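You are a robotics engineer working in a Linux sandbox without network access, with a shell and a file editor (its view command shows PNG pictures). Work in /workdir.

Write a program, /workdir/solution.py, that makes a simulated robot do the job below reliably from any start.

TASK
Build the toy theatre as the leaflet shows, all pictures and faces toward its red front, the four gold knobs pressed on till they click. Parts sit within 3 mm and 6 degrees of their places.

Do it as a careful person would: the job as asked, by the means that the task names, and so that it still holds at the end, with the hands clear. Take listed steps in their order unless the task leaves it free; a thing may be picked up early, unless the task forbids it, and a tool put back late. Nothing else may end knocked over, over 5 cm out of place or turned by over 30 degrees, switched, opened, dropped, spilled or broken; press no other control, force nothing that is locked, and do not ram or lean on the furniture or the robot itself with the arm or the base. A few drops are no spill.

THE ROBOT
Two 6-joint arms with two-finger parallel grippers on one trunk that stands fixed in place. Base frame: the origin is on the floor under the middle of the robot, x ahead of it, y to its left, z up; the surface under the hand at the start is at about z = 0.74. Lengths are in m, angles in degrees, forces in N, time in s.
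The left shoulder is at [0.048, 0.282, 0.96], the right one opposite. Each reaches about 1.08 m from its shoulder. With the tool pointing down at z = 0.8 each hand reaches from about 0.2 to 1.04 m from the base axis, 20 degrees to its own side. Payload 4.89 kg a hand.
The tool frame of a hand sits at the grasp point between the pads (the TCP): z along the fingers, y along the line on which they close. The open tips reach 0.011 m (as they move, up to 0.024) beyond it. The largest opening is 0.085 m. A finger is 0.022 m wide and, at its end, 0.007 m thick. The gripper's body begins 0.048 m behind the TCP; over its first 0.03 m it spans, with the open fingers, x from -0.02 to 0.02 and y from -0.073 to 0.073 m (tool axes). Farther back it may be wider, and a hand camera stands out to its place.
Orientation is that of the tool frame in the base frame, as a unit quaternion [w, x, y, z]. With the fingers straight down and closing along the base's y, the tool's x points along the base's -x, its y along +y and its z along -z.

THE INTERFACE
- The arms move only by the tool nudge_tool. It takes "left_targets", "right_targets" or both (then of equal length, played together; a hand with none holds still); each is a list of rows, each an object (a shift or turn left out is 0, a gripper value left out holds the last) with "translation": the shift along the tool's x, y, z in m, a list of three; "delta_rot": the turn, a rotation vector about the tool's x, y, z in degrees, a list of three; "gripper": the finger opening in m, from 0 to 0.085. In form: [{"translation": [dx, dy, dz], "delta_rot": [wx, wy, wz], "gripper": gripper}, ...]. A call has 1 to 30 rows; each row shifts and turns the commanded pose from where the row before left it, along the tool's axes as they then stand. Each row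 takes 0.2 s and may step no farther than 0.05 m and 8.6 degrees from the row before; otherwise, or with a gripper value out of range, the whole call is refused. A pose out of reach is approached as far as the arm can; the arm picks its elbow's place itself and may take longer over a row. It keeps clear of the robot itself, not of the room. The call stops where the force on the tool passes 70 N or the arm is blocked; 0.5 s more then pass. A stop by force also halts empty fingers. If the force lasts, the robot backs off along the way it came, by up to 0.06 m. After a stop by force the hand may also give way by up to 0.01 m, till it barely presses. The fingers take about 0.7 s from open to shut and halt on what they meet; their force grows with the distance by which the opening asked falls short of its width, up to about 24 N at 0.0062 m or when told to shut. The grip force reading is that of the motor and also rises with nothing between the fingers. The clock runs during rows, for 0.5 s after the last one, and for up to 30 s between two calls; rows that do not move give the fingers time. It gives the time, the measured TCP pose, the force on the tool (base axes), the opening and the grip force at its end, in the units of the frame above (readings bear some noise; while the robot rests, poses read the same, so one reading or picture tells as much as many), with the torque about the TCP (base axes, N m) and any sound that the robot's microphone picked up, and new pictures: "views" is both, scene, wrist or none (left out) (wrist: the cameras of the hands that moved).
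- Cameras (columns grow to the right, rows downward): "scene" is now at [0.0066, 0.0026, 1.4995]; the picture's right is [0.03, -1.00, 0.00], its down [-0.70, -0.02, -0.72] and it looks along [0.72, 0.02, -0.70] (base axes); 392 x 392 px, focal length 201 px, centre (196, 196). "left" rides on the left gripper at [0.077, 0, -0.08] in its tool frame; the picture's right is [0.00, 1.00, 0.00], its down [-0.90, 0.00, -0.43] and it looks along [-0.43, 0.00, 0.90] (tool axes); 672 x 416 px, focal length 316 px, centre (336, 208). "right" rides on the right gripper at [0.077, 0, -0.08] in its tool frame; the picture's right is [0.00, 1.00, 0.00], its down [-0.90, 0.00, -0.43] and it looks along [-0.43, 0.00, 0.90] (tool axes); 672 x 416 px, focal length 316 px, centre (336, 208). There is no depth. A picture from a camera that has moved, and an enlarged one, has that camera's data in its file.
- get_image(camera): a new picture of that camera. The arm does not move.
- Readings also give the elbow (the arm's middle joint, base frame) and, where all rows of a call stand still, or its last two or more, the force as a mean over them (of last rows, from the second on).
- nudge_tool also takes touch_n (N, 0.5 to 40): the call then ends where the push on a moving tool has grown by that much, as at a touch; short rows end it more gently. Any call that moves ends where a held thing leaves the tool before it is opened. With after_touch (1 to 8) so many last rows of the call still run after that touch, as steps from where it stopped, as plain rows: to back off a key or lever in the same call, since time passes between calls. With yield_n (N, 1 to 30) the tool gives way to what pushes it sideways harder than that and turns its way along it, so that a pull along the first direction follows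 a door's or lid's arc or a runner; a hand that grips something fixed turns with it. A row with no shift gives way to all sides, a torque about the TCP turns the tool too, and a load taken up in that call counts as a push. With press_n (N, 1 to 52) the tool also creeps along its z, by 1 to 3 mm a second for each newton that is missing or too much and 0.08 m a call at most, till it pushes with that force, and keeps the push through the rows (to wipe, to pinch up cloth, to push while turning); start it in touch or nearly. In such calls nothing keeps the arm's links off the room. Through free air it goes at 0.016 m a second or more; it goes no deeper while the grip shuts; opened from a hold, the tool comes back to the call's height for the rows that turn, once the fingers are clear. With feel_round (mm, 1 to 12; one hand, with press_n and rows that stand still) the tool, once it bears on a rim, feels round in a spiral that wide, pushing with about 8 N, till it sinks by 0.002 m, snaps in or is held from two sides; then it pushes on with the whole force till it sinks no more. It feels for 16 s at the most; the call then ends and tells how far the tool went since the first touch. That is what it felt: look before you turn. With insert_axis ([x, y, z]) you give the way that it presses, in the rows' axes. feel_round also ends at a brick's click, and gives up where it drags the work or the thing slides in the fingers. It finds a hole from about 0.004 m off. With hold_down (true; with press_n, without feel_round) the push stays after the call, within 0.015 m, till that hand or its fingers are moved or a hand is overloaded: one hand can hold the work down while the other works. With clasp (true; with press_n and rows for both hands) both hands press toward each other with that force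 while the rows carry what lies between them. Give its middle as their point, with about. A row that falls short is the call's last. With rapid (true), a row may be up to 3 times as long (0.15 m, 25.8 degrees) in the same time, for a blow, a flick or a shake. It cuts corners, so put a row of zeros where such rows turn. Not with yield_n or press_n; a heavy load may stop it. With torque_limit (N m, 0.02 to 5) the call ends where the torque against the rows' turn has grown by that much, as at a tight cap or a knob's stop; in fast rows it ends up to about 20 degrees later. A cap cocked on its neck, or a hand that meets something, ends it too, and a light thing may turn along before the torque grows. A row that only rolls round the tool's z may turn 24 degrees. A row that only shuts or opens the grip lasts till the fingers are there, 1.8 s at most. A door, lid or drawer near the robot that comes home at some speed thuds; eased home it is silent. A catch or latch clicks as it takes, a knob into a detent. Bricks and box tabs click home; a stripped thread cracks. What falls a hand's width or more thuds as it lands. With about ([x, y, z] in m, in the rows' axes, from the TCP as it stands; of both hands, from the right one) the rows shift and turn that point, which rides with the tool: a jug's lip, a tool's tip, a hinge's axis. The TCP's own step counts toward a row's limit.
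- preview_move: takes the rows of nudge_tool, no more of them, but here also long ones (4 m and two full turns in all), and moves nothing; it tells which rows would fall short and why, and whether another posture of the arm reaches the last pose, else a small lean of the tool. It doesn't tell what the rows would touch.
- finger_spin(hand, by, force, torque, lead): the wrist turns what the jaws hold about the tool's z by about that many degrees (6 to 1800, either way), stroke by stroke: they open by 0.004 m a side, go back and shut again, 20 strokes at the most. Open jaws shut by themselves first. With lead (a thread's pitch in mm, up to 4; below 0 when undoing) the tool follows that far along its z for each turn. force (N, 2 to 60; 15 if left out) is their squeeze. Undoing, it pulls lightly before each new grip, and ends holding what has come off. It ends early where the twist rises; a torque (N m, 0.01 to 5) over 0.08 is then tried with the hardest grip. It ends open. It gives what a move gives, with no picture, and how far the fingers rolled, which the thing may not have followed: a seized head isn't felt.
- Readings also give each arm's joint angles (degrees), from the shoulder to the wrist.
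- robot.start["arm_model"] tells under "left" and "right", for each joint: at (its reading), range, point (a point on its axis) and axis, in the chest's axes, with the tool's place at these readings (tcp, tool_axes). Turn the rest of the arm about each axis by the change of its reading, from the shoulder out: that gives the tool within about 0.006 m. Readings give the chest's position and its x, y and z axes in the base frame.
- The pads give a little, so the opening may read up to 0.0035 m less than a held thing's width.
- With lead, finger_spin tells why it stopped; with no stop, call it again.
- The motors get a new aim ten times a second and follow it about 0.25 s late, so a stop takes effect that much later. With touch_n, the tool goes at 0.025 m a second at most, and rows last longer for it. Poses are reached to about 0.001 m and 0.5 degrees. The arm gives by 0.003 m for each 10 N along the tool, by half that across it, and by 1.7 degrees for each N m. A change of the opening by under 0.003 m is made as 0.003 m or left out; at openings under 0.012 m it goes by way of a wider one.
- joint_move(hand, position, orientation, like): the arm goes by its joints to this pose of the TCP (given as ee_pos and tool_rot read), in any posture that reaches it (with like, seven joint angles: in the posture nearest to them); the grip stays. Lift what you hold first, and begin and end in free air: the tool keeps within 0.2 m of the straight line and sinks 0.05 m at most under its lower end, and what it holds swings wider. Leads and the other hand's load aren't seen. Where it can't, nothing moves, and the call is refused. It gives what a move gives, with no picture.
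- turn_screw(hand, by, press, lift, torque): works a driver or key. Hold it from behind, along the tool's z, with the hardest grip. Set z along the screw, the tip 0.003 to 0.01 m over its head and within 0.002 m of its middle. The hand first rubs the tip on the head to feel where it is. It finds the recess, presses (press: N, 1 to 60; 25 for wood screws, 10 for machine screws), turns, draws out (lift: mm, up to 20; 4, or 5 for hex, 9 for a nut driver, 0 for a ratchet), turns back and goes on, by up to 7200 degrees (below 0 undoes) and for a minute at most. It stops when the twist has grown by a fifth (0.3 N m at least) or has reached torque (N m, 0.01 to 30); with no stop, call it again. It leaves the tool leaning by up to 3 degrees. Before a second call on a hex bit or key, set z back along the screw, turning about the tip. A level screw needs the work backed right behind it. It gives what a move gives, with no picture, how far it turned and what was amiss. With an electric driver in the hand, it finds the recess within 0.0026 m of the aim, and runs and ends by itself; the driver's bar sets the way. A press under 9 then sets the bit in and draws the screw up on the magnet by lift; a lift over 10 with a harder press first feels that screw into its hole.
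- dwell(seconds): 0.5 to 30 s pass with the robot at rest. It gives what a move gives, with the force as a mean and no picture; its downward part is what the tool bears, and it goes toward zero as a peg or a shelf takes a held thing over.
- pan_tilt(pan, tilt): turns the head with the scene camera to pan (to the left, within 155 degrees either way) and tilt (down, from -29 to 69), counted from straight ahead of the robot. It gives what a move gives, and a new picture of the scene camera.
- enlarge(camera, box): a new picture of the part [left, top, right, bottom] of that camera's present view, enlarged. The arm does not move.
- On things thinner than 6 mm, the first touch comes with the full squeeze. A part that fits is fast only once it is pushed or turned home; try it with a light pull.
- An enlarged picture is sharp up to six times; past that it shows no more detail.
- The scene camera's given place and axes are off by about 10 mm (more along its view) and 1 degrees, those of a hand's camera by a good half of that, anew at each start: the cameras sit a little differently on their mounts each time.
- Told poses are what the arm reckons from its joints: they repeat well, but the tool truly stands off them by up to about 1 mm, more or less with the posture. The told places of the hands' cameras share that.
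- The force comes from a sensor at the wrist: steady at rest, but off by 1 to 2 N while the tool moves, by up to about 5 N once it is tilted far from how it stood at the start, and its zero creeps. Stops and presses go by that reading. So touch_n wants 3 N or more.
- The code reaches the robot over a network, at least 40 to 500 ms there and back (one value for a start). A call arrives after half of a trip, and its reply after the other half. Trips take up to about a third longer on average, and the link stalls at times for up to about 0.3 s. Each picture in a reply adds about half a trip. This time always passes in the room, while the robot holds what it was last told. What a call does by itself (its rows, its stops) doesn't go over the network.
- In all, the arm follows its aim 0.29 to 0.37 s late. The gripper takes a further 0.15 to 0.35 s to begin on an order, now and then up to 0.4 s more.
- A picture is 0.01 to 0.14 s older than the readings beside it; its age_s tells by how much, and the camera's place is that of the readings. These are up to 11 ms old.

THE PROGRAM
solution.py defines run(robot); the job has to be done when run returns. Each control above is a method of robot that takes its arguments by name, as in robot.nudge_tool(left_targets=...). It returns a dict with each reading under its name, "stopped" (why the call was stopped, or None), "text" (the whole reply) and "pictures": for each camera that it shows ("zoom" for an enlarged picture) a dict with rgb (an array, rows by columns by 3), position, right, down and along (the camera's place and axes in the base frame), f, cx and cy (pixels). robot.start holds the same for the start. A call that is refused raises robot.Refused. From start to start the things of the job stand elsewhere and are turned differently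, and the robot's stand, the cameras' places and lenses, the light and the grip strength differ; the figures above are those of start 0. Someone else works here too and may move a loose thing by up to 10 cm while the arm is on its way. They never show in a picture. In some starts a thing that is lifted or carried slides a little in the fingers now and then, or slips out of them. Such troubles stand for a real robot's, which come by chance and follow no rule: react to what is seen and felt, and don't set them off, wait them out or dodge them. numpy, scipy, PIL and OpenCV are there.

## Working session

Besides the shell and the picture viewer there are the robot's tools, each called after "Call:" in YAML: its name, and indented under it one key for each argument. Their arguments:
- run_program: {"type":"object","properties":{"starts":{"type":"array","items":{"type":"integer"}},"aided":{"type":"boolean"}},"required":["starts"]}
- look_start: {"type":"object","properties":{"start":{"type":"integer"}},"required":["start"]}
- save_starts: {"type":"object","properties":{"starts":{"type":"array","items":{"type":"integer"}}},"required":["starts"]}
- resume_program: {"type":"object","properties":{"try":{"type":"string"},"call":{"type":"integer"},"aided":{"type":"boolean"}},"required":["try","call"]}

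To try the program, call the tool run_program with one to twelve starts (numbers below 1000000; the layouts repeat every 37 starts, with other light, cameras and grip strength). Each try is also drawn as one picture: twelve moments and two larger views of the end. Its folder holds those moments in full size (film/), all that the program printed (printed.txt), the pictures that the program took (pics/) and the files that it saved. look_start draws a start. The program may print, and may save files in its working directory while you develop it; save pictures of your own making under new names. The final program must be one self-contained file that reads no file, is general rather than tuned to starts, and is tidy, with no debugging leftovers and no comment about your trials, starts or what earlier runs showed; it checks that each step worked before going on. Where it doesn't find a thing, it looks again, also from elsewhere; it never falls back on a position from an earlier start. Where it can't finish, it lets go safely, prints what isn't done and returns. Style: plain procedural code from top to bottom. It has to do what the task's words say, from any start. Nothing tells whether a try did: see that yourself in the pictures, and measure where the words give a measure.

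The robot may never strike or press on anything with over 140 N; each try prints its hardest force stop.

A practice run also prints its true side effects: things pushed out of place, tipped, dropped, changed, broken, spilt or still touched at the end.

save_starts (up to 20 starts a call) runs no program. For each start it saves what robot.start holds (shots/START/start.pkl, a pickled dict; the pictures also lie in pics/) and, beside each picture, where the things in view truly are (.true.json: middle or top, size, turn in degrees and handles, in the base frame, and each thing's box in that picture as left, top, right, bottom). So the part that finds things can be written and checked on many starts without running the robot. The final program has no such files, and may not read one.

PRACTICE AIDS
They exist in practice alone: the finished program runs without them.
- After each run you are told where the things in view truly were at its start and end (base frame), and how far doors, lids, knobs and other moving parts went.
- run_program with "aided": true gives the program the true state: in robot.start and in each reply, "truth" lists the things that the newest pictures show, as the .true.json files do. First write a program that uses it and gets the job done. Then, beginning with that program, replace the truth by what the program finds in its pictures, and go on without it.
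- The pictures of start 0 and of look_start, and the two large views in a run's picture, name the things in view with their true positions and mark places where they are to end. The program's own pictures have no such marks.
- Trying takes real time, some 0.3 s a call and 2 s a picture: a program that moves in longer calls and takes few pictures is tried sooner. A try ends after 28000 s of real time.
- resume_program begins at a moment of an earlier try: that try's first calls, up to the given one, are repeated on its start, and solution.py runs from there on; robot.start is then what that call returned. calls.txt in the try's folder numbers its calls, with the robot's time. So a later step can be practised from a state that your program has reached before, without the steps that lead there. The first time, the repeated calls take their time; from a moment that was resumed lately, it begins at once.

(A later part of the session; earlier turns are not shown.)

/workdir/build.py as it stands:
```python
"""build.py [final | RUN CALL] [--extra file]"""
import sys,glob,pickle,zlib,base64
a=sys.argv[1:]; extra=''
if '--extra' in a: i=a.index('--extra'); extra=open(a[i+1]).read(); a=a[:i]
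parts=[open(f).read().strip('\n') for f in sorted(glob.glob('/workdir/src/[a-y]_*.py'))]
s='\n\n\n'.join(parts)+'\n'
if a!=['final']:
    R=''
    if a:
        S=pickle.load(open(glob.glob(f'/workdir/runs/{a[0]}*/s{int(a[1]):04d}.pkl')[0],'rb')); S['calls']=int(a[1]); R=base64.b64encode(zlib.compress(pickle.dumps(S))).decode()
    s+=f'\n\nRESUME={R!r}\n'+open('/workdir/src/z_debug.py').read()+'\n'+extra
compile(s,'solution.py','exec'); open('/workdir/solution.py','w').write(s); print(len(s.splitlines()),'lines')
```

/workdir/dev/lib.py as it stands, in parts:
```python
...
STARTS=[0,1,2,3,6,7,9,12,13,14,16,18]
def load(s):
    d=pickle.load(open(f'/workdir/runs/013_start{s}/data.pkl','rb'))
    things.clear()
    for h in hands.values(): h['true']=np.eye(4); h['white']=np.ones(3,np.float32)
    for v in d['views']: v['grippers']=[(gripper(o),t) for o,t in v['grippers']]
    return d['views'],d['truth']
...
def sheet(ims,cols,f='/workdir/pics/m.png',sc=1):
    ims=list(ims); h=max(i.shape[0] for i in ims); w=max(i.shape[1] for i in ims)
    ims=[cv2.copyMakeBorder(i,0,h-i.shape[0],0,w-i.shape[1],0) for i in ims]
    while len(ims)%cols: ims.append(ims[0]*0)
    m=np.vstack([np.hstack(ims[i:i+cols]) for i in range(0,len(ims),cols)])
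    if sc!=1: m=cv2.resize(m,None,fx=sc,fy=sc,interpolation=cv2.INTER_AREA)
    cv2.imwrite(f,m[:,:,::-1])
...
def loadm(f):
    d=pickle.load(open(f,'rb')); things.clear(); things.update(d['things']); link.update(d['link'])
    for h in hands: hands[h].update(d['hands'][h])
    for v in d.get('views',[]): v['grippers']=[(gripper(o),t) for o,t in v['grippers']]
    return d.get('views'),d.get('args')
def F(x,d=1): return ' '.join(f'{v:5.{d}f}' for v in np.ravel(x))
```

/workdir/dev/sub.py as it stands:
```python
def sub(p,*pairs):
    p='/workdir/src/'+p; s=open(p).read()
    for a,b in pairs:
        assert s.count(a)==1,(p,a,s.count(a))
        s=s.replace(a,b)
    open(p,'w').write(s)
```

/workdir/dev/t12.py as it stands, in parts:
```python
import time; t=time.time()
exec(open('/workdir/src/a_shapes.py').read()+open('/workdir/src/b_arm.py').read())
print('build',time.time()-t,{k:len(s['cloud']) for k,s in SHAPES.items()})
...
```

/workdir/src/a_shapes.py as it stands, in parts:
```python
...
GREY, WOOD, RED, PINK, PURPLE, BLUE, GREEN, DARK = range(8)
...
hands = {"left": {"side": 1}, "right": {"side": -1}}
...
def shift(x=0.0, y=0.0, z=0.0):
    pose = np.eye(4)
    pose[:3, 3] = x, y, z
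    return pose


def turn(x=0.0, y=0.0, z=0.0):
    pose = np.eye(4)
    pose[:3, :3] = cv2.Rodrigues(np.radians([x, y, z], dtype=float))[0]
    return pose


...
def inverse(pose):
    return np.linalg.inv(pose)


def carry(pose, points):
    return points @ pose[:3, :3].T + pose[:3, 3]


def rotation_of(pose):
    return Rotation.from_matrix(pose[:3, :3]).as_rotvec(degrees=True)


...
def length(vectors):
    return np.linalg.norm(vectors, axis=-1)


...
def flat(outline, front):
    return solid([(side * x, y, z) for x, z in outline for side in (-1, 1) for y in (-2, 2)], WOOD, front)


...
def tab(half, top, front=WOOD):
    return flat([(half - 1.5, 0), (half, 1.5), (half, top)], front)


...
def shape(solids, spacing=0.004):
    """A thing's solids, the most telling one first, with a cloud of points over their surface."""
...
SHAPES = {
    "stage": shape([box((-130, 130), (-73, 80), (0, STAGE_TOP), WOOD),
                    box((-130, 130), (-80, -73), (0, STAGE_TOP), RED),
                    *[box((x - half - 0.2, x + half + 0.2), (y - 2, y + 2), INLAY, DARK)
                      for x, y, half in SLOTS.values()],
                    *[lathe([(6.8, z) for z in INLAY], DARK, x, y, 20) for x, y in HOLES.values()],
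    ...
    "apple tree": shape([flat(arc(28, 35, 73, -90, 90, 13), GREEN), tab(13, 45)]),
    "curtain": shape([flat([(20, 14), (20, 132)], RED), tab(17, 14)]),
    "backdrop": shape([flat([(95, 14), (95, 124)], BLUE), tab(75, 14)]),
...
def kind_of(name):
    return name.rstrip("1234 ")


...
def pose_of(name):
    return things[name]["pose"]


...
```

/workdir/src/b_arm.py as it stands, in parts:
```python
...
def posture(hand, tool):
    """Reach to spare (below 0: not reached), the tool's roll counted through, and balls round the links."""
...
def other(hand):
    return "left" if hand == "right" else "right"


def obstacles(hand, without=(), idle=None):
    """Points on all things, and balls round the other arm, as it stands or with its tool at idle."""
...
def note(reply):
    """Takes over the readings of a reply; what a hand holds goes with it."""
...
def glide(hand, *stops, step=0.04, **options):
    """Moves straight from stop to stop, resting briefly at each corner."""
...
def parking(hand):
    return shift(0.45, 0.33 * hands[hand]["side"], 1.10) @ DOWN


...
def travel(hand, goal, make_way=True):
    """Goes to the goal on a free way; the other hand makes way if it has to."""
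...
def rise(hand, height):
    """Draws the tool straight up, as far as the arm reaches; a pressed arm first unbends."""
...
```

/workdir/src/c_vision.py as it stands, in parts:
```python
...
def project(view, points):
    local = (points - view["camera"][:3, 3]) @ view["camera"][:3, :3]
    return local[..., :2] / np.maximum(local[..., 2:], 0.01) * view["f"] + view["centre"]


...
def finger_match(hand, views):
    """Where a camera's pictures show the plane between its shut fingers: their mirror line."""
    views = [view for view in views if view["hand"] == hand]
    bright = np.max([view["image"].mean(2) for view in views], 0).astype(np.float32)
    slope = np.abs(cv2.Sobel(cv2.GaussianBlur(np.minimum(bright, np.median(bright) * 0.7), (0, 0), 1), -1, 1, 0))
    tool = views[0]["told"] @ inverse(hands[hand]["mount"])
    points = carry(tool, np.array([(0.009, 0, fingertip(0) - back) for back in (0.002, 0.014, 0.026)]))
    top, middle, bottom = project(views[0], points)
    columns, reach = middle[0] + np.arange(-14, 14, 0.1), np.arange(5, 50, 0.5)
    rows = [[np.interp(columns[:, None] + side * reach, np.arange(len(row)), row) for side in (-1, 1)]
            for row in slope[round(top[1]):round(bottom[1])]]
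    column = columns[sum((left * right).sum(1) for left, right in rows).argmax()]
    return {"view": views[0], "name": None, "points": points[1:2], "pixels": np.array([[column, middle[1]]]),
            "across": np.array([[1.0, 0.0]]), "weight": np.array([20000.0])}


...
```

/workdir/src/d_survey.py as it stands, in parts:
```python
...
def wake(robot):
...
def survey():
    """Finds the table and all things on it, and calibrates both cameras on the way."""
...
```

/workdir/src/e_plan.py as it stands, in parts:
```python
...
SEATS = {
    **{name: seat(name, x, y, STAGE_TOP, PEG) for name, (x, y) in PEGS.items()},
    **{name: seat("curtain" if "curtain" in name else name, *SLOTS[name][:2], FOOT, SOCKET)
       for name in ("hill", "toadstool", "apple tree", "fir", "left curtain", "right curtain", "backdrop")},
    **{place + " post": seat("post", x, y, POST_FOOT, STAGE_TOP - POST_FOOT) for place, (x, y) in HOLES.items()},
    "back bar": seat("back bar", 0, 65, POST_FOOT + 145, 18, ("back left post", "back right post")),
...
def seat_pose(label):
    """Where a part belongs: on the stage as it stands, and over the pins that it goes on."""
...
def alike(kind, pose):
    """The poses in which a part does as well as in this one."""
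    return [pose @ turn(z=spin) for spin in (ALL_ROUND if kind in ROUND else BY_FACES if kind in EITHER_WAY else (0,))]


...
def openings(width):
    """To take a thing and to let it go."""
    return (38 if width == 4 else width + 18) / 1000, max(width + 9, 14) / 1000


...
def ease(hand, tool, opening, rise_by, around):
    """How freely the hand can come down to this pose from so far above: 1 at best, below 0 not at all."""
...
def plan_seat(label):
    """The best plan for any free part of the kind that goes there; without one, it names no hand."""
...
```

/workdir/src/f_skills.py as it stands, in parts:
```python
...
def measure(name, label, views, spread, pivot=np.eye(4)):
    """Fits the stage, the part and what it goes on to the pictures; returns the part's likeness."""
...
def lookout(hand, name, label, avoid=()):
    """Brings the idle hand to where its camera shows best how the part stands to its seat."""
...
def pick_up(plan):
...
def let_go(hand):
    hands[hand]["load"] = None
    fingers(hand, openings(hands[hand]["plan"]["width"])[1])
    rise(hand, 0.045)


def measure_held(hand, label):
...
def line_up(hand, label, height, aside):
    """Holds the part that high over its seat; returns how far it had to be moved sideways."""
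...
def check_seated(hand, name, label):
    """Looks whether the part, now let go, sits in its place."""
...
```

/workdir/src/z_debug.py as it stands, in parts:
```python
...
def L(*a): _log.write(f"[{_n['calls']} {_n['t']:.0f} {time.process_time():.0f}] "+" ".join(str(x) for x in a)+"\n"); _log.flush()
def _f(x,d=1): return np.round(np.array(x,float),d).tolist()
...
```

View /workdir/pics/m.png

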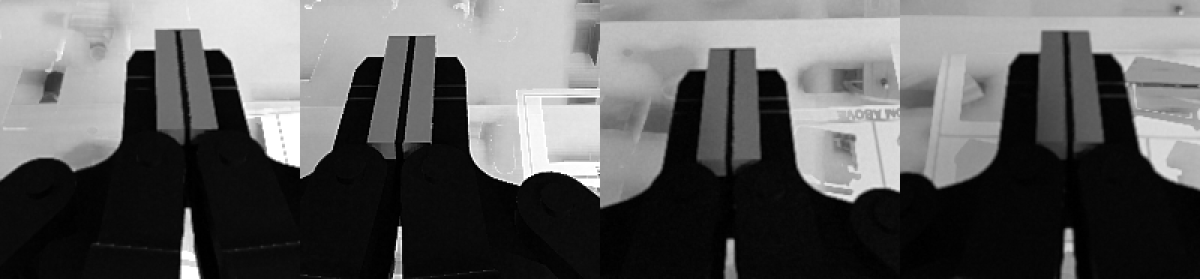

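```bash
cd /workdir/dev; python3 - <<'E'
from sub import sub
sub('c_vision.py',('''    slope = np.abs(cv2.Sobel(cv2.GaussianBlur(np.minimum(bright, np.median(bright) * 0.7), (0, 0), 1), -1, 1, 0))
''','''    slope = cv2.Sobel(cv2.GaussianBlur(np.minimum(bright, np.median(bright) * 0.7), (0, 0), 1), -1, 1, 0)
'''),('''    columns, reach = middle[0] + np.arange(-14, 14, 0.1), np.arange(5, 50, 0.5)
    rows = [[np.interp(columns[:, None] + side * reach, np.arange(len(row)), row) for side in (-1, 1)]
            for row in slope[round(top[1]):round(bottom[1])]]
    column = columns[sum((left * right).sum(1) for left, right in rows).argmax()]
''','''    first = round(views[0]["centre"][0]) - 95
    columns, slants = np.meshgrid(first + np.arange(45, 145, 0.1), np.arange(-0.2, 0.2, 0.01))
    mirrors = {row: -np.convolve(*[slope[row, first:first + 190]] * 2) for row in range(round(top[1]), round(bottom[1]))}
    column = columns.flat[sum(np.interp(columns + slants * (row - middle[1]), first + np.arange(len(mirror)) / 2, mirror)
                              for row, mirror in mirrors.items()).argmax()]
'''))
E
cat > t1.py <<'E'
from lib import *
MOUNT=shift(.077,0,-.08); MOUNT[:3,:3]=np.array([[0,1,0],[-.9022,0,-.4313],[-.4313,0,.9022]]).T
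ims=[]
for s in STARTS:
    V,T=load(s)
    for h in hands:
        hands[h]['mount']=MOUNT; m=finger_match(h,V[:6]); q=m['pixels'][0]; m2=finger_match(h,V)
        im=cv2.resize(m['view']['image'][240:330,285:385],None,fx=2,fy=2); im=(255*(im/255)**.5).astype(np.uint8)
        cv2.circle(im,(int(((q[0]-285+.5)*2-.5)*16),int((q[1]-240)*32)),24,(0,255,255),-1,8,4); ims.append(im); print(round(q[0],1),round(m2['pixels'][0,0]-q[0],1),end=' | ')
sheet(ims,8)
E
python3 t1.py
```

```text
343.4 0.1 | 329.7 0.2 | 348.8 0.2 | 337.0 0.0 | 338.2 0.3 | 355.9 0.2 | 350.9 -0.1 | 341.7 0.2 | 337.5 0.0 | 334.5 0.0 | 322.7 0.0 | 337.5 0.0 | 342.8 0.0 | 326.3 0.4 | 334.5 0.0 | 332.5 0.3 | 315.0 -0.2 | 323.6 0.2 | 333.5 0.0 | 346.5 -0.3 | 349.5 0.4 | 349.1 -0.5 | 329.5 0.0 | 308.4 -0.3 | 
```

View /workdir/pics/m.png

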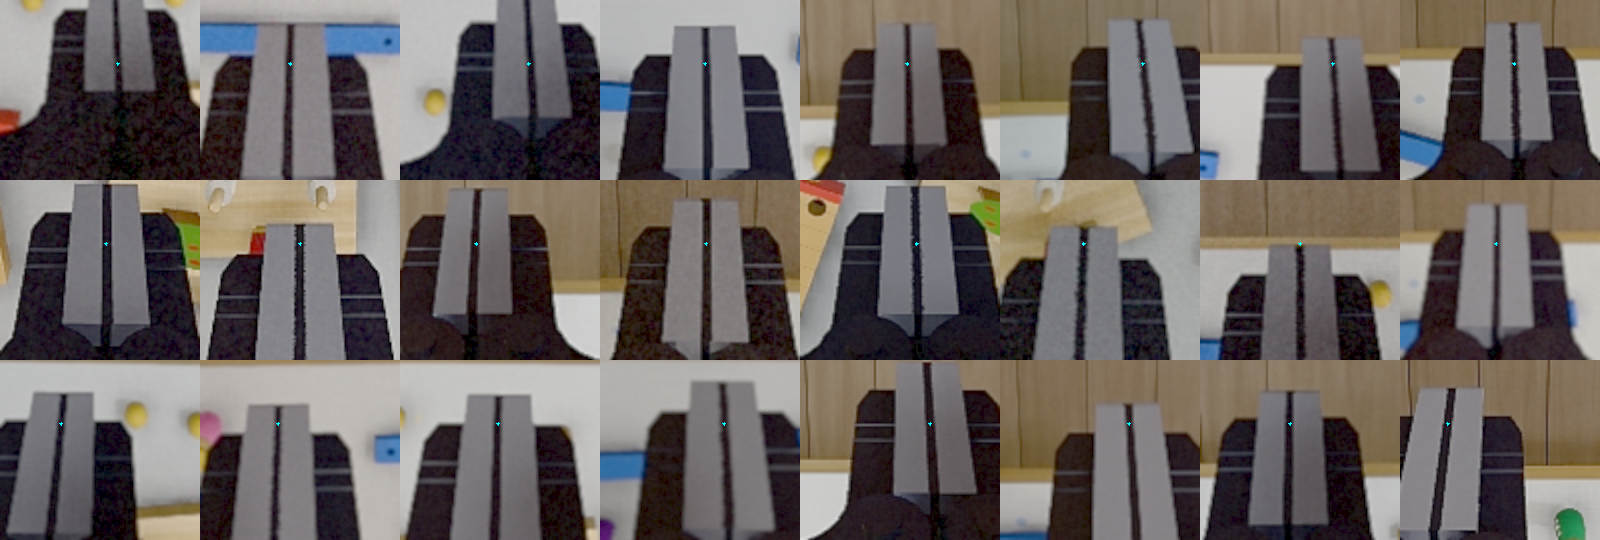

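```bash
cd /workdir/dev; python3 - <<'E'
from sub import sub
sub('a_shapes.py',('''shape([flat([(20, 14), (20, 132)], RED), tab(17, 14)])''','''shape([flat([(20, 20), (20, 132)], RED), flat([(20, 14), (20, 20)], WOOD), tab(17, 14)])'''))
E
cat > x_feel.py <<'E'
def _run(robot):
    wake(robot); survey()
    for label,offs in (("green doll",[(2.5,0,0),(0,-3.5,0)]),("hill",[(0,2,0),(2.5,-2,0),(0,0,1.5),(0,-3,0)]),("left curtain",[(0,2,0),(-3,-2,2)]),
                       ("back left post",[(2.5,0,0),(0,-3.5,0)]),("back right post",[(0,0,0)]),("back bar",[(0,2,0),(2,0,1),(0,0,0)]),("back left knob",[(2,0,0),(0,-3,0)])):
        L("==",label)
        try:
            plan=plan_seat(label); pick_up(plan); hand=plan["hand"]
            name, depth, away = hands[hand]["load"], SEATS[label]["depth"], inverse(hands[hand]["hold"])
            around, opening = obstacles(hand, idle=parking(other(hand))), openings(hands[hand]["plan"]["width"])[1]
            goal = max(alike(kind_of(name), seat_pose(label)),key=lambda pose: ease(hand, pose @ away, opening, 0.05, around) - 0.0003 * abs(posture(hand, pose @ away)[1]))
            travel(hand, shift(z=depth + 0.028) @ goal @ away); lookout(hand,name,label); measure_held(hand,label)
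            line_up(hand,label,depth+0.003,(0,0)); measure_held(hand,label)
            for k,(x,y,a) in enumerate(offs):
                line_up(hand,label,depth+0.002,(x,y))
                if a: glide(hand,shift(*pose_of(name)[:3,3])@turn(z=a)@shift(*-pose_of(name)[:3,3])@hands[hand]["tool"])
                t0=hands[hand]["tool"]
                r=note(robot.nudge_tool(**{hand+"_targets":[{}]*5},press_n=8,feel_round=4,insert_axis=(-hands[hand]["tool"][2,:3]).tolist()))
                L("FEEL",(x,y,a),"moved",_f((hands[hand]["tool"]-t0)[:3,3]*1000),_f(rotation_of(inverse(t0)@hands[hand]["tool"])),_f(hands[hand]["force"]),[l for l in r["text"].splitlines() if not l.startswith(("left_","right_","chest","head","time"))])
                measure_held(hand,label)
                if k<len(offs)-1:
                    rise(hand,depth+0.004+seat_pose(label)[2,3]-pose_of(name)[2,3]); measure_held(hand,label)
            let_go(hand); check_seated(hand,name,label)
        except RuntimeError as e:
            L("fail",e)
            if any(s["load"] for s in hands.values()): return
E
cd ..; python3 build.py --extra dev/x_feel.py
```

```text
1849 lines
```

Call:
run_program:
  starts: [0,1,13]

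```text
start 0: the program ran to its end; ended at 410 s after 224 calls; force stops 0; side effects: th bar is still touched; picture: runs/018_start0/film.png
truly, at the start (base frame, m): theatre stage middle [0.707, 0.018, 0.758], turned -96.0 degrees; toadstool flat middle [0.638, 0.339, 0.774], turned -96.0 degrees; hill flat middle [0.702, 0.332, 0.773], turned -96.0 degrees; fir tree flat middle [0.775, 0.375, 0.801], turned -96.0 degrees; apple tree flat middle [0.764, 0.275, 0.8], turned -96.0 degrees; castle backdrop middle [0.844, 0.317, 0.808], turned -96.0 degrees; curtain flat middle [0.786, -0.221, 0.812], turned -81.0 degrees; curtain flat middle [0.801, -0.32, 0.812], turned -81.0 degrees; peg doll middle [0.628, -0.38, 0.767], turned -161.0 degrees; peg doll middle [0.634, -0.206, 0.772], turned -160.0 degrees; peg doll middle [0.87, -0.342, 0.766], turned -72.0 degrees; theatre post middle [0.7, -0.209, 0.827], turned -81.0 degrees; theatre post middle [0.707, -0.258, 0.827], turned -81.0 degrees; theatre post middle [0.715, -0.308, 0.827], turned -81.0 degrees; theatre post middle [0.723, -0.357, 0.827], turned -81.0 degrees; star gable middle [0.562, 0.0, 0.766], turned -79.0 degrees
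truly, at the end (base frame, m): theatre stage middle [0.719, 0.015, 0.758], turned -96.0 degrees; toadstool flat middle [0.638, 0.339, 0.774], turned -96.0 degrees; hill flat middle [0.753, 0.012, 0.788], turned -96.0 degrees; fir tree flat middle [0.775, 0.375, 0.801], turned -96.0 degrees; apple tree flat middle [0.764, 0.275, 0.8], turned -96.0 degrees; castle backdrop middle [0.843, 0.317, 0.808], turned -96.0 degrees; curtain flat middle [0.656, 0.033, 0.786], turned -5.0 degrees; peg doll middle [0.628, -0.38, 0.767], turned -161.0 degrees; peg doll middle [0.634, -0.206, 0.772], turned -160.0 degrees; peg doll middle [0.64, -0.001, 0.792], turned -100.0 degrees; theatre post middle [0.873, 0.104, 0.747], turned -137.0 degrees; theatre post middle [0.771, -0.107, 0.828], turned -37.0 degrees; theatre post middle [0.715, -0.308, 0.827], turned -81.0 degrees; star gable middle [0.562, 0.0, 0.766], turned -79.0 degrees; back bar middle [0.783, 0.01, 0.939], turned -96.0 degrees; post knob middle [0.537, 0.277, 0.75], turned -7.0 degrees
asure_held(hand,label)
                                                        ~~~~~~~^^^^^^^^^^^^^^^^^
  File "solution.py", line 1239, in lookout
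    options.append((doubt(name, label, [own, view]) * (0.8 if tool is here else 1), tool))
                    ~~~~~^^^^^^^^^^^^^^^^^^^^^^^^^^
  File "solution.py", line 1220, in doubt
    sheets = [template(view, n, pose_of(n), 90) for view in views for n in (name, "stage", *supports(label))]
                                ~~~~~~~^^^
  File "solution.py", line 194, in pose_of
    return things[name]["pose"]
           ~~~~~~^^^^^^
KeyError: None

start 1: the program ran to its end; ended at 384 s after 200 calls; force stops 0; side effects: th bar is still touched; picture: runs/018_start1/film.png
truly, at the start (base frame, m): theatre stage middle [0.799, 0.01, 0.758], turned 0.0 degrees; toadstool flat middle [0.7, 0.307, 0.774], turned -96.0 degrees; hill flat middle [0.765, 0.3, 0.773], turned -96.0 degrees; fir tree flat middle [0.837, 0.342, 0.801], turned -96.0 degrees; apple tree flat middle [0.826, 0.243, 0.8], turned -96.0 degrees; castle backdrop middle [0.906, 0.284, 0.808], turned -96.0 degrees; curtain flat middle [0.845, -0.276, 0.812], turned -94.0 degrees; curtain flat middle [0.837, -0.375, 0.812], turned -94.0 degrees; peg doll middle [0.827, -0.15, 0.767], turned -96.0 degrees; peg doll middle [0.679, -0.246, 0.772], turned -67.0 degrees; peg doll middle [0.728, -0.107, 0.766], turned 38.0 degrees; theatre post middle [0.763, -0.245, 0.827], turned -94.0 degrees; theatre post middle [0.76, -0.295, 0.827], turned -94.0 degrees; theatre post middle [0.756, -0.344, 0.827], turned -94.0 degrees; theatre post middle [0.752, -0.394, 0.827], turned -94.0 degrees; star gable middle [0.585, -0.017, 0.766], turned -94.0 degrees
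truly, at the end (base frame, m): theatre stage middle [0.799, 0.009, 0.758], turned 1.0 degrees; toadstool flat middle [0.7, 0.307, 0.774], turned -96.0 degrees; hill flat middle [0.8, 0.043, 0.779], turned 1.0 degrees; fir tree flat middle [0.837, 0.342, 0.801], turned -96.0 degrees; apple tree flat middle [0.826, 0.243, 0.8], turned -96.0 degrees; castle backdrop middle [0.906, 0.284, 0.808], turned -96.0 degrees; curtain flat middle [0.785, -0.128, 0.742], turned -74.0 degrees; peg doll middle [0.827, -0.166, 0.767], turned -100.0 degrees; peg doll middle [0.679, -0.246, 0.772], turned -67.0 degrees; peg doll middle [0.818, -0.043, 0.792], turned 101.0 degrees; theatre post middle [0.675, 0.169, 0.747], turned 22.0 degrees; star gable middle [0.585, -0.017, 0.766], turned -94.0 degrees; back bar middle [0.799, 0.073, 0.943], turned -179.0 degrees; post knob middle [0.642, 0.282, 0.75], turned 5.0 degrees; post knob middle [0.624, 0.163, 0.75], turned 165.0 degrees; theatre leaflet middle [1.058, -0.02, 0.873], turned -89.0 degrees
asure_held(hand,label)
                                                        ~~~~~~~^^^^^^^^^^^^^^^^^
  File "solution.py", line 1239, in lookout
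    options.append((doubt(name, label, [own, view]) * (0.8 if tool is here else 1), tool))
                    ~~~~~^^^^^^^^^^^^^^^^^^^^^^^^^^
  File "solution.py", line 1220, in doubt
    sheets = [template(view, n, pose_of(n), 90) for view in views for n in (name, "stage", *supports(label))]
                                ~~~~~~~^^^
  File "solution.py", line 194, in pose_of
    return things[name]["pose"]
           ~~~~~~^^^^^^
KeyError: None

start 13: the program ran to its end; ended at 453 s after 219 calls; force stops 0; side effects: none; picture: runs/018_start13/film.png
truly, at the start (base frame, m): theatre stage middle [0.787, -0.027, 0.758], turned 4.0 degrees; toadstool flat middle [0.678, 0.251, 0.774], turned -84.0 degrees; hill flat middle [0.743, 0.258, 0.773], turned -84.0 degrees; fir tree flat middle [0.805, 0.315, 0.801], turned -84.0 degrees; apple tree flat middle [0.815, 0.216, 0.8], turned -84.0 degrees; castle backdrop middle [0.884, 0.273, 0.808], turned -84.0 degrees; curtain flat middle [0.844, -0.216, 0.812], turned -77.0 degrees; curtain flat middle [0.867, -0.313, 0.812], turned -77.0 degrees; peg doll middle [0.583, -0.29, 0.767], turned 75.0 degrees; peg doll middle [0.736, -0.47, 0.772], turned -121.0 degrees; peg doll middle [0.686, -0.493, 0.766], turned -11.0 degrees; theatre post middle [0.757, -0.211, 0.827], turned -77.0 degrees; theatre post middle [0.769, -0.26, 0.827], turned -77.0 degrees; theatre post middle [0.78, -0.308, 0.827], turned -77.0 degrees; theatre post middle [0.792, -0.357, 0.827], turned -77.0 degrees; star gable middle [0.601, -0.033, 0.766], turned -89.0 degrees
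truly, at the end (base frame, m): theatre stage middle [0.788, -0.026, 0.758], turned 4.0 degrees; toadstool flat middle [0.678, 0.251, 0.774], turned -84.0 degrees; hill flat middle [0.786, 0.008, 0.779], turned 4.0 degrees; fir tree flat middle [0.805, 0.315, 0.801], turned -84.0 degrees; apple tree flat middle [0.815, 0.216, 0.8], turned -84.0 degrees; castle backdrop middle [0.884, 0.273, 0.808], turned -84.0 degrees; curtain flat middle [0.763, -0.129, 0.742], turned 94.0 degrees; curtain flat middle [0.867, -0.313, 0.812], turned -77.0 degrees; peg doll middle [0.557, -0.288, 0.767], turned 104.0 degrees; peg doll middle [0.736, -0.47, 0.772], turned -121.0 degrees; peg doll middle [0.809, -0.077, 0.792], turned -3.0 degrees; theatre post middle [0.703, -0.056, 0.773], turned 22.0 degrees; theatre post middle [0.899, 0.046, 0.828], turned -27.0 degrees; theatre post middle [0.78, -0.308, 0.827], turned -77.0 degrees; theatre post middle [0.792, -0.357, 0.827], turned -77.0 degrees; star gable middle [0.601, -0.033, 0.766], turned -89.0 degrees
```

```bash
cd /workdir; grep -h FEEL runs/018_start0/log.txt | head -2; for s in 0 1 13; do echo "# $s"; grep -E "==|FEEL|fail|meas" runs/018_start$s/log.txt | awk '/FEEL/{print; getline; print; next} /==|fail/' | sed -E "s/^\[([0-9]+) ([0-9]+) [0-9]+\]/\1 \2/; s/chg.*//; s/, / /g" | cut -c1-260; done | head -120
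```

```text
[54 111 13] FEEL (2.5, 0, 0) moved [1.5, -0.1, -14.5] [-0.1, -0.4, 0.0] [2.9, 5.3, 6.9] ["right joints allow a turn about the tool's z of: [160.0, -190.0]", 'the right tool went since the first touch: [0.0013, -0.0001, -0.0017]']
[62 136 14] FEEL (0, -3.5, 0) moved [0.6, 0.3, -24.6] [0.7, 0.4, 0.2] [1.4, 0.3, 8.1] ["right joints allow a turn about the tool's z of: [150.0, -190.0]", 'the right tool went since the first touch: [0.0012, 0.0, -0.0049]']
# 0
36 57 == green doll
54 111 FEEL (2.5 0 0) moved [1.5 -0.1 -14.5] [-0.1 -0.4 0.0] [2.9 5.3 6.9] ["right joints allow a turn about the tool's z of: [160.0 -190.0]" 'the right tool went since the first touch: [0.0013 -0.0001 -0.0017]']
56 111   meas 0.66 off [0.6 0.2 -3.5] [-1.5 -0.8 0.0] 
62 136 FEEL (0 -3.5 0) moved [0.6 0.3 -24.6] [0.7 0.4 0.2] [1.4 0.3 8.1] ["right joints allow a turn about the tool's z of: [150.0 -190.0]" 'the right tool went since the first touch: [0.0012 0.0 -0.0049]']
64 136   meas 0.69 off [3.3 -6.0 -15.8] [-1.4 -1.2 0.0] 
69 141 fail the green doll does not sit right
69 141 == hill
88 174 FEEL (0 2 0) moved [-3.0 -1.0 -7.7] [0.7 1.8 -0.2] [0.0 0.7 1.0] ["left joints allow a turn about the tool's z of: [280.0 -70.0]" 'the left tool went since the first touch: [-0.0032 -0.0012 -0.0063]' 'stopped in row 5 (left hand): it sank and bears agai
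90 174   meas 0.81 off [5.2 -0.5 9.9] [0.7 -5.4 0.2] 
97 183 FEEL (2.5 -2 0) moved [1.9 2.4 -8.4] [0.6 1.6 -0.3] [0.7 0.7 0.3] ["left joints allow a turn about the tool's z of: [280.0 -70.0]" 'the left tool went since the first touch: [0.0016 0.0026 -0.0067]' 'stopped in row 5 (left hand): it sank and bears again
99 183   meas 0.78 off [2.7 -0.5 9.1] [0.6 -5.1 -0.2] 
106 192 FEEL (0 0 1.5) moved [-1.7 -0.2 -15.3] [0.0 -0.5 1.1] [1.0 0.1 0.0] ["left joints allow a turn about the tool's z of: [280.0 -60.0]" 'the left tool went since the first touch: [-0.0016 -0.0005 -0.0142]' 'stopped in row 5 (left hand): it sank and bears 
108 192   meas 0.84 off [0.6 -0.4 1.1] [-0.0 0.1 0.1] 
113 200 FEEL (0 -3 0) moved [2.9 -0.6 -7.3] [-0.2 -2.0 -0.3] [1.3 -0.2 0.2] ["left joints allow a turn about the tool's z of: [280.0 -60.0]" 'the left tool went since the first touch: [0.0025 -0.0006 -0.0062]' 'stopped in row 5 (left hand): it sank and bears a
115 200   meas 0.85 off [-3.3 -0.6 9.7] [-0.1 5.5 0.4] 
119 204 fail the hill does not sit right
119 204 == left curtain
139 244 FEEL (0 2 0) moved [-4.0 1.8 -16.2] [-0.9 -0.2 -0.3] [0.2 -0.1 0.5] ["right joints allow a turn about the tool's z of: [40.0 -300.0]" 'the right tool went since the first touch: [-0.0041 0.0019 -0.0149]' 'stopped in row 5 (right hand): it sank and bear
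141 244   meas 0.88 off [-0.1 0.2 0.8] [1.0 -1.1 0.1] 
147 265 FEEL (-3 -2 2) moved [0.1 0.9 -3.9] [0.1 0.1 0.2] [0.4 -0.5 8.4] ["right joints allow a turn about the tool's z of: [50.0 -300.0]" 'the right tool went since the first touch: [0.0 0.0008 -0.0029]']
149 265   meas 0.87 off [-5.8 -1.4 14.4] [0.3 1.2 1.6] 
154 271 fail the curtain 1 does not sit right
154 271 == back left post
175 315 FEEL (2.5 0 0) moved [1.0 5.1 -22.8] [0.8 -0.3 -0.2] [0.0 0.6 0.4] ["right joints allow a turn about the tool's z of: [150.0 -190.0]" 'the right tool went since the first touch: [0.0011 0.0049 -0.0212]' 'stopped in row 5 (right hand): it sank and bears
177 315   meas 0.83 off [-0.2 0.1 0.4] [-0.3 -1.2 -0.0] 
182 336 FEEL (0 -3.5 0) moved [0.7 0.1 -3.6] [-0.6 -0.0 -1.2] [0.2 1.3 6.2] ["right joints allow a turn about the tool's z of: [150.0 -190.0]" 'the right tool went since the first touch: [0.0006 -0.0002 -0.0014]']
184 336   meas 0.82 off [-1.2 -3.4 20.2] [-0.3 0.3 -0.0] 
189 341 fail the post 1 does not sit right
189 341 == back right post
207 382 FEEL (0 0 0) moved [0.9 -0.2 -23.5] [-0.2 -0.2 0.8] [-1.2 -0.2 6.1] ["right joints allow a turn about the tool's z of: [150.0 -190.0]" 'the right tool went since the first touch: [0.0009 -0.0004 -0.0015]']
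209 382   meas 0.83 off [-0.2 0.2 0.1] [-0.4 -0.1 0.0] 
214 388 == back bar
# 1
36 65 == green doll
57 107 FEEL (2.5 0 0) moved [-2.7 -0.6 -11.1] [-0.0 -0.1 -0.1] [0.9 0.3 1.4] ["right joints allow a turn about the tool's z of: [140.0 -200.0]" 'the right tool went since the first touch: [-0.0027 -0.0004 -0.0098]' 'stopped in row 5 (right hand): it sank and b
59 107   meas 0.65 off [-0.2 -0.7 1.1] [-1.1 -1.8 0.0] 
64 118 FEEL (0 -3.5 0) moved [-1.2 2.5 -9.7] [-0.2 0.3 0.1] [1.4 -0.2 1.8] ["right joints allow a turn about the tool's z of: [140.0 -200.0]" 'the right tool went since the first touch: [-0.0012 0.0027 -0.0096]' 'stopped in row 5 (right hand): it sank and bear
66 118   meas 0.65 off [-0.8 -0.4 1.2] [1.4 3.2 -0.0] 
70 122 == hill
88 160 FEEL (0 2 0) moved [-0.6 -2.8 -15.3] [-0.5 0.5 0.0] [-0.3 0.0 1.5] ["left joints allow a turn about the tool's z of: [190.0 -150.0]" 'the left tool went since the first touch: [-0.0008 -0.0024 -0.0142]' 'stopped in row 5 (left hand): it sank and bears a
90 160   meas 0.88 off [-3.0 0.8 0.2] [1.3 0.1 0.1] 
96 172 FEEL (2.5 -2 0) moved [-1.5 2.3 -7.3] [0.0 -3.8 -0.1] [-0.3 -0.4 0.7] ["left joints allow a turn about the tool's z of: [190.0 -150.0]" 'the left tool went since the first touch: [-0.0019 0.0024 -0.0058]' 'stopped in row 5 (left hand): it sank and bears
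98 172   meas 0.88 off [3.9 0.2 9.1] [0.9 -5.4 0.1] 
104 185 FEEL (0 0 1.5) moved [-3.3 -0.6 -15.9] [0.4 0.9 1.4] [-0.8 0.3 1.7] ["left joints allow a turn about the tool's z of: [190.0 -150.0]" 'the left tool went since the first touch: [-0.0033 -0.0006 -0.0145]' 'stopped in row 5 (left hand): it sank and bears
106 185   meas 0.89 off [-2.4 0.5 0.5] [0.1 0.2 0.2] 
111 197 FEEL (0 -3 0) moved [-1.6 3.8 -15.9] [-0.0 -0.2 0.1] [-0.8 0.0 3.3] ["left joints allow a turn about the tool's z of: [190.0 -150.0]" 'the left tool went since the first touch: [-0.0017 0.0038 -0.0143]' 'stopped in row 5 (left hand): it sank and bears 
113 197   meas 0.89 off [-1.9 0.9 0.4] [0.6 0.2 0.1] 
117 203 == left curtain
135 242 FEEL (0 2 0) moved [-0.7 -2.5 -16.0] [-0.2 -0.5 0.0] [0.0 -2.0 1.7] ["right joints allow a turn about the tool's z of: [150.0 -190.0]" 'the right tool went since the first touch: [-0.0007 -0.0024 -0.0142]' 'stopped in row 5 (right hand): it sank and be
137 242   meas 0.92 off [-0.3 -0.2 0.6] [-0.0 -0.2 0.1] 
144 266 FEEL (-3 -2 2) moved [0.6 1.2 -3.6] [-0.2 0.5 0.8] [-2.5 -0.1 8.4] ["right joints allow a turn about the tool's z of: [150.0 -190.0]" 'the right tool went since the first touch: [0.0003 0.0009 -0.0016]']
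146 266   meas 0.91 off [-6.7 -0.0 14.2] [0.7 2.3 1.4] 
151 272 fail the curtain 1 does not sit right
151 272 == back left post
169 317 FEEL (2.5 0 0) moved [0.4 -0.8 -2.3] [-0.5 -0.1 1.1] [-0.7 0.1 7.5] ["right joints allow a turn about the tool's z of: [140.0 -200.0]" 'the right tool went since the first touch: [0.0004 -0.0008 -0.0009]']
171 317   meas 0.86 off [2.5 0.2 20.3] [0.5 0.3 -0.0] 
177 339 FEEL (0 -3.5 0) moved [0.7 0.2 -2.6] [0.1 0.1 -0.1] [-0.6 -2.9 6.6] ["right joints allow a turn about the tool's z of: [140.0 -200.0]" 'the right tool went since the first touch: [0.0007 0.0 -0.0009]']
179 339   meas 0.84 off [0.8 -4.1 20.4] [-0.5 0.4 0.0] 
184 345 fail the post 1 does not sit right
184 345 == back right post
188 357 fail the post 1 is not where it was
188 357 == back bar
# 13
36 72 == green doll
55 118 FEEL (2.5 0 0) moved [-2.5 -0.4 -10.8] [-0.0 -0.3 0.1] [-0.9 -0.4 0.6] ["right joints allow a turn about the tool's z of: [140.0 -200.0]" 'the right tool went since the first touch: [-0.0025 -0.0001 -0.0096]' 'stopped in row 5 (right hand): it sank and 
57 118   meas 0.71 off [-0.1 -0.5 1.1] [-0.4 -1.2 -0.0] 
62 128 FEEL (0 -3.5 0) moved [-1.5 1.6 -11.0] [0.2 -0.3 -0.0] [0.1 0.6 0.7] ["right joints allow a turn about the tool's z of: [140.0 -200.0]" 'the right tool went since the first touch: [-0.0015 0.0016 -0.0096]' 'stopped in row 5 (right hand): it sank and bea
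64 128   meas 0.71 off [-0.1 -0.6 1.2] [0.2 -1.8 0.0] 
68 133 == hill
87 175 FEEL (0 2 0) moved [-0.4 -2.4 -15.1] [0.2 0.5 -0.2] [-0.8 -0.2 0.6] ["left joints allow a turn about the tool's z of: [200.0 -150.0]" 'the left tool went since the first touch: [-0.0004 -0.0024 -0.0142]' 'stopped in row 5 (left hand): it sank and bears 
89 175   meas 0.90 off [-1.6 0.2 0.5] [0.3 0.0 -0.0] 
95 188 FEEL (2.5 -2 0) moved [-1.2 1.4 -6.4] [0.1 -2.9 -0.0] [-0.1 -0.9 2.2] ["left joints allow a turn about the tool's z of: [200.0 -150.0]" 'the left tool went since the first touch: [-0.0014 0.0017 -0.006]' 'stopped in row 5 (left hand): it sank and bears 
97 188   meas 0.85 off [3.9 0.2 9.1] [0.2 -5.5 0.2] 
103 201 FEEL (0 0 1.5) moved [-0.2 1.7 -16.0] [0.2 0.6 0.9] [-0.1 -0.6 -0.4] ["left joints allow a turn about the tool's z of: [190.0 -150.0]" 'the left tool went since the first touch: [-0.0004 0.0018 -0.0144]' 'stopped in row 5 (left hand): it sank and bears
105 201   meas 0.90 off [-1.9 -0.0 0.5] [-0.1 -0.0 0.2] 
110 214 FEEL (0 -3 0) moved [-1.5 2.7 -15.7] [0.4 -0.8 -0.1] [0.5 0.5 0.7] ["left joints allow a turn about the tool's z of: [190.0 -150.0]" 'the left tool went since the first touch: [-0.0019 0.003 -0.0144]' 'stopped in row 5 (left hand): it sank and bears ag
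112 214   meas 0.90 off [-1.5 -0.4 0.8] [-0.2 0.0 -0.1] 
116 219 == left curtain
136 264 FEEL (0 2 0) moved [0.2 -2.2 -16.5] [-0.3 -0.6 -0.1] [-0.5 0.1 0.1] ["right joints allow a turn about the tool's z of: [160.0 -180.0]" 'the right tool went since the first touch: [0.0002 -0.0025 -0.0142]' 'stopped in row 5 (right hand): it sank and bea
138 264   meas 0.89 off [0.6 0.3 0.2] [0.5 -0.2 0.2] 
144 287 FEEL (-3 -2 2) moved [1.4 1.3 -4.1] [-0.3 0.6 -0.8] [-2.4 0.7 7.7] ["right joints allow a turn about the tool's z of: [160.0 -180.0]" 'the right tool went since the first touch: [0.0013 0.0011 -0.0026]']
146 287   meas 0.84 off [-7.9 -0.4 13.9] [0.1 3.7 2.8] 
151 294 fail the curtain 1 does not sit right
151 294 == back left post
169 341 FEEL (2.5 0 0) moved [0.6 0.4 -1.8] [0.4 -0.2 0.5] [-1.6 -1.1 7.3] ["right joints allow a turn about the tool's z of: [150.0 -190.0]" 'the right tool went since the first touch: [0.0005 0.0004 -0.0007]']
171 341   meas 0.88 off [1.6 -1.3 20.7] [-0.3 0.9 0.0] 
178 365 FEEL (0 -3.5 0) moved [0.5 0.3 -1.6] [0.0 -0.2 1.0] [-1.2 -1.7 7.7] ["right joints allow a turn about the tool's z of: [150.0 -190.0]" 'the right tool went since the first touch: [0.0005 0.0002 -0.0008]']
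180 365   meas 0.85 off [-0.1 -3.4 20.8] [-0.4 0.9 0.0] 
185 372 == back right post
203 424 FEEL (0 0 0) moved [0.3 -0.3 -22.4] [-0.2 -0.1 -0.1] [-1.3 -0.3 6.6] ["right joints allow a turn about the tool's z of: [150.0 -190.0]" 'the right tool went since the first touch: [0.0003 -0.0006 -0.0007]']
205 424   meas 0.75 off [0.4 0.8 0.8] [0.2 -0.3 0.0] 
210 431 == back bar
219 453 fail stopped in row 8 (right hand): the held thing left the tool; the commanded pose is now the measured one
```

```bash
cd /workdir/dev; cat > seated.py <<'E'
"""re-measure the dumps in which the part is known to be seated; prints off per label"""
from lib import *
import re,collections
def cases(pats):
    for d in sorted(sum((glob.glob(f'/workdir/runs/{p}*') for p in pats),[])):
        for f in sorted(glob.glob(d+'/m0*.pkl')+glob.glob(d+'/m1*.pkl')): yield d.split('/')[-1],f
if __name__=='__main__':
    R=collections.defaultdict(list)
    for d in sorted(sum((glob.glob(f'/workdir/runs/{p}*') for p in sys.argv[1:]),[])):
        lab=None
        for l in open(d+'/log.txt'):
            if '] == ' in l: lab=l.split('== ')[1].strip()
            m=re.search(r'meas (\S+) off \[([^\]]*)\] \[([^\]]*)\]',l)
            if m:
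                o=eval(m[2]); r=eval(m[3])
                if abs(o[2])<2.6 and float(m[1])>.55: R[lab].append(f"{d.split('start')[1]}:{o[0]:.1f},{o[1]:.1f},{o[2]:.1f}")
    for k,v in R.items(): print(k,' '.join(v))
E
python3 seated.py 014 017_start0 018
```

```text
green doll 0:-0.4,0.4,-0.6 0:-0.2,0.2,-1.6 1:0.1,-0.0,0.3 1:-0.1,-0.3,0.6 13:0.0,-0.4,1.4 13:-0.0,-0.4,0.0 9:-0.2,0.1,0.0 0:0.5,0.2,-0.1 0:0.6,-0.0,-0.4 1:-0.2,-0.7,1.1 1:-0.8,-0.7,1.7 1:-0.8,-0.4,1.2 1:-0.5,-0.5,1.6 1:-0.1,-0.6,0.2 13:-0.1,-0.5,1.1 13:-0.1,-0.6,1.2 13:-0.2,-0.6,-0.2
wizard 0:-0.2,0.7,-0.3 0:-0.1,0.6,-1.4 1:0.0,-0.3,-1.0 1:-0.1,0.2,-0.6 13:0.0,-0.2,-0.7 13:-0.1,-0.2,-0.8 9:-0.3,0.7,-1.0 9:-0.3,0.3,-0.9 0:0.1,0.6,-0.9 0:0.2,0.0,-0.6
queen 0:0.2,-0.6,-0.2 0:-0.2,-0.8,0.1 1:0.2,0.3,0.1 13:0.5,-0.2,1.3 13:0.3,-0.2,-0.1 9:0.4,0.5,-0.6 0:0.4,0.1,0.6 0:0.3,0.4,-0.4
hill 0:0.2,-0.9,1.8 0:0.1,0.1,1.1 1:-1.4,-0.1,1.3 1:-1.9,-0.5,0.9 13:-0.8,2.6,-0.4 13:-0.4,-0.4,0.8 9:0.4,0.2,2.1 9:0.8,-0.1,1.1 0:-0.4,-0.5,1.5 0:0.1,-0.1,1.0 0:0.6,-0.4,1.1 1:-3.0,0.8,0.2 1:-2.4,0.5,0.5 1:-1.9,0.9,0.4 1:-1.5,0.4,0.8 13:-1.6,0.2,0.5 13:-1.9,-0.0,0.5 13:-1.5,-0.4,0.8 13:-1.3,-0.3,0.9
toadstool 0:0.1,0.1,0.0 0:0.6,-0.8,0.1 1:-0.2,-0.1,-0.2 1:-0.2,-1.2,-0.1 13:0.4,-0.0,-0.2 13:0.3,-1.1,-0.6 9:0.0,0.3,0.3 9:-0.1,0.2,0.7 0:0.3,0.0,-0.0 0:-0.1,-0.7,-0.1
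apple tree 0:1.0,0.1,1.1 0:1.4,-0.4,1.1 1:-0.2,0.1,0.5 1:-0.0,0.1,0.5 13:0.1,-0.3,0.5 13:0.1,-0.1,0.4 9:0.3,0.5,1.0 9:0.0,0.2,0.8 0:0.1,0.1,1.2 0:0.4,-0.1,1.7
fir 0:-0.1,0.0,0.9 0:0.2,-0.0,1.0 1:-0.1,0.6,0.9 1:0.2,0.1,0.3 13:-0.2,-0.4,0.6 13:-0.3,-0.6,0.6 9:-0.4,0.1,0.6 9:-0.2,0.1,0.5 0:-0.7,0.2,0.7 0:-0.1,-0.2,0.9
left curtain 0:0.2,0.3,0.3 0:0.1,-0.1,0.8 1:0.4,-0.1,0.0 1:0.7,0.3,-0.4 13:0.4,0.3,0.6 13:0.4,0.1,-0.1 9:0.2,-0.2,1.3 9:0.2,-0.1,0.8 0:0.3,-0.1,0.8 0:-0.1,0.2,0.8 1:-0.3,-0.2,0.6 13:0.6,0.3,0.2
right curtain 0:0.2,-0.1,0.8 0:0.0,-0.3,1.1 1:-0.2,0.3,1.0 1:0.2,-0.4,0.8 13:-0.4,0.2,0.8 13:-0.3,-0.3,-0.1 9:0.6,-0.2,0.9 9:0.7,-0.1,0.7 0:0.6,-0.5,0.6 0:0.6,-0.5,0.1
back left post 0:-0.3,0.4,0.3 1:-0.4,0.5,0.3 13:-0.4,0.9,-1.2 9:-0.4,0.1,1.2 0:-0.3,0.2,0.5 0:-0.3,0.4,0.2 0:-0.2,0.1,0.4 13:0.4,-2.4,1.0
back right post 0:-0.2,-0.0,0.1 1:0.0,0.3,0.1 13:0.2,0.8,-0.2 9:-0.3,0.1,2.4 0:0.4,-0.0,0.1 0:0.5,0.0,0.1 0:-0.2,0.2,0.1 0:-0.2,0.3,0.1 13:0.4,0.8,0.8 13:0.3,0.9,1.0
front left post 0:-0.4,-0.2,1.1 1:-0.3,-0.2,0.1 13:-0.5,0.3,0.5 9:-0.3,-0.3,-0.1 0:-0.3,-0.0,0.2 0:-0.5,-0.2,0.4
front right post 0:0.4,-0.2,-0.0 1:0.4,0.1,0.0 13:0.6,-0.2,-0.0 9:0.2,0.1,0.8 0:0.3,-0.2,0.2 0:0.3,-0.1,0.6
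back bar 1:0.1,0.7,0.5 13:-0.8,0.3,0.3 0:-0.3,0.6,-0.6 0:-0.1,0.4,0.1
back left knob 1:1.3,-0.0,-1.6 13:-0.2,-2.4,-1.0 0:0.9,0.2,0.9 0:1.0,-0.3,-0.1
backdrop 13:-0.3,0.0,0.6 13:-0.6,0.7,1.0 0:-0.4,0.1,0.8 0:-0.5,0.3,0.7
back right knob 13:0.7,0.1,-1.1 0:-0.3,-0.2,-0.0 0:-0.3,-0.0,0.0
front right knob 13:5.6,-0.0,-2.3
gable 0:0.4,0.5,0.6 0:1.5,-0.4,0.0
front left knob 0:-1.5,0.2,0.9 0:-0.3,0.8,0.3
```

```bash
cd /workdir/dev; cat > rect.py <<'E'
from lib import *
import re
def seated_dumps(label,pats=('017_start0','018','017_start13')):
    for d in sorted(sum((glob.glob(f'/workdir/runs/{p}*') for p in pats),[])):
        lab=None
        for l in open(d+'/log.txt'):
            if '] == ' in l: lab=l.split('== ')[1].strip()
            m=re.search(r'^\[(\d+).*meas (\S+) off \[([^\]]*)\]',l)
            if m and lab==label: yield d+f'/m{int(m[1]):04d}.pkl',eval(m[3])
def rect(v,pose,x0,x1,z0,z1,res=.25,y=-2):
    P=np.stack(np.meshgrid(np.arange(x0,x1,res),[y],np.arange(z1,z0,-res),indexing='ij'),-1)[:,0].transpose(1,0,2)/1000
    return cv2.remap(v['image'],project(v,carry(pose,P)).astype(np.float32),None,cv2.INTER_CUBIC)
def outline(im,kind,x0,z1,res=.25):
    for s in SHAPES[kind]['solids']:
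        c=s['corners']*1000; h=cv2.convexHull((np.stack([(c[:,0]-x0)/res,(z1-c[:,2])/res],1)*16).astype(np.int32))
        for a,b in zip(h[:,0],np.roll(h[:,0],1,0)):
            n=int(length(b-a)/16/8)+1
            for t in np.arange(n)/n: cv2.circle(im,tuple((a+(b-a)*t).astype(int).tolist()),10,(0,255,255),-1,8,4)
    return im
if __name__=='__main__':
    label=sys.argv[1]; ims=[]; last=None
    for f,o in seated_dumps(label):
        if not 15<o[2]<50: continue
        V,A=loadm(f); 
        if f.split('/')[-2]==last and len(sys.argv)<3: continue
        last=f.split('/')[-2]
        measure(A[0],A[1],V,A[2],A[3]); P=pose_of(A[0]); v=V[1]; c=carry(inverse(P),v['camera'][:3,3])
        print(f[-22:],F(c*1000,0)); k=SEATS[label]['kind']; W=SHAPES[k]['corners'][:,0].max()*1000+5; H=SHAPES[k]['corners'][:,2].max()*1000+5
        im=rect(v,P,-W,W,-5,H,y=2*np.sign(c[1])); ims.append(outline((255*(im/255)**.7).astype(np.uint8),k,-W,H))
    sheet(ims,max(1,int(1650/ims[0].shape[1])))
E
python3 rect.py hill
```

```text
s/017_start0/m0172.pkl   376  -328   374
/017_start13/m0169.pkl  -433  -310   381
s/018_start0/m0082.pkl   381  -338   374
s/018_start1/m0083.pkl  -421  -376   380
/018_start13/m0081.pkl  -437  -304   378
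```

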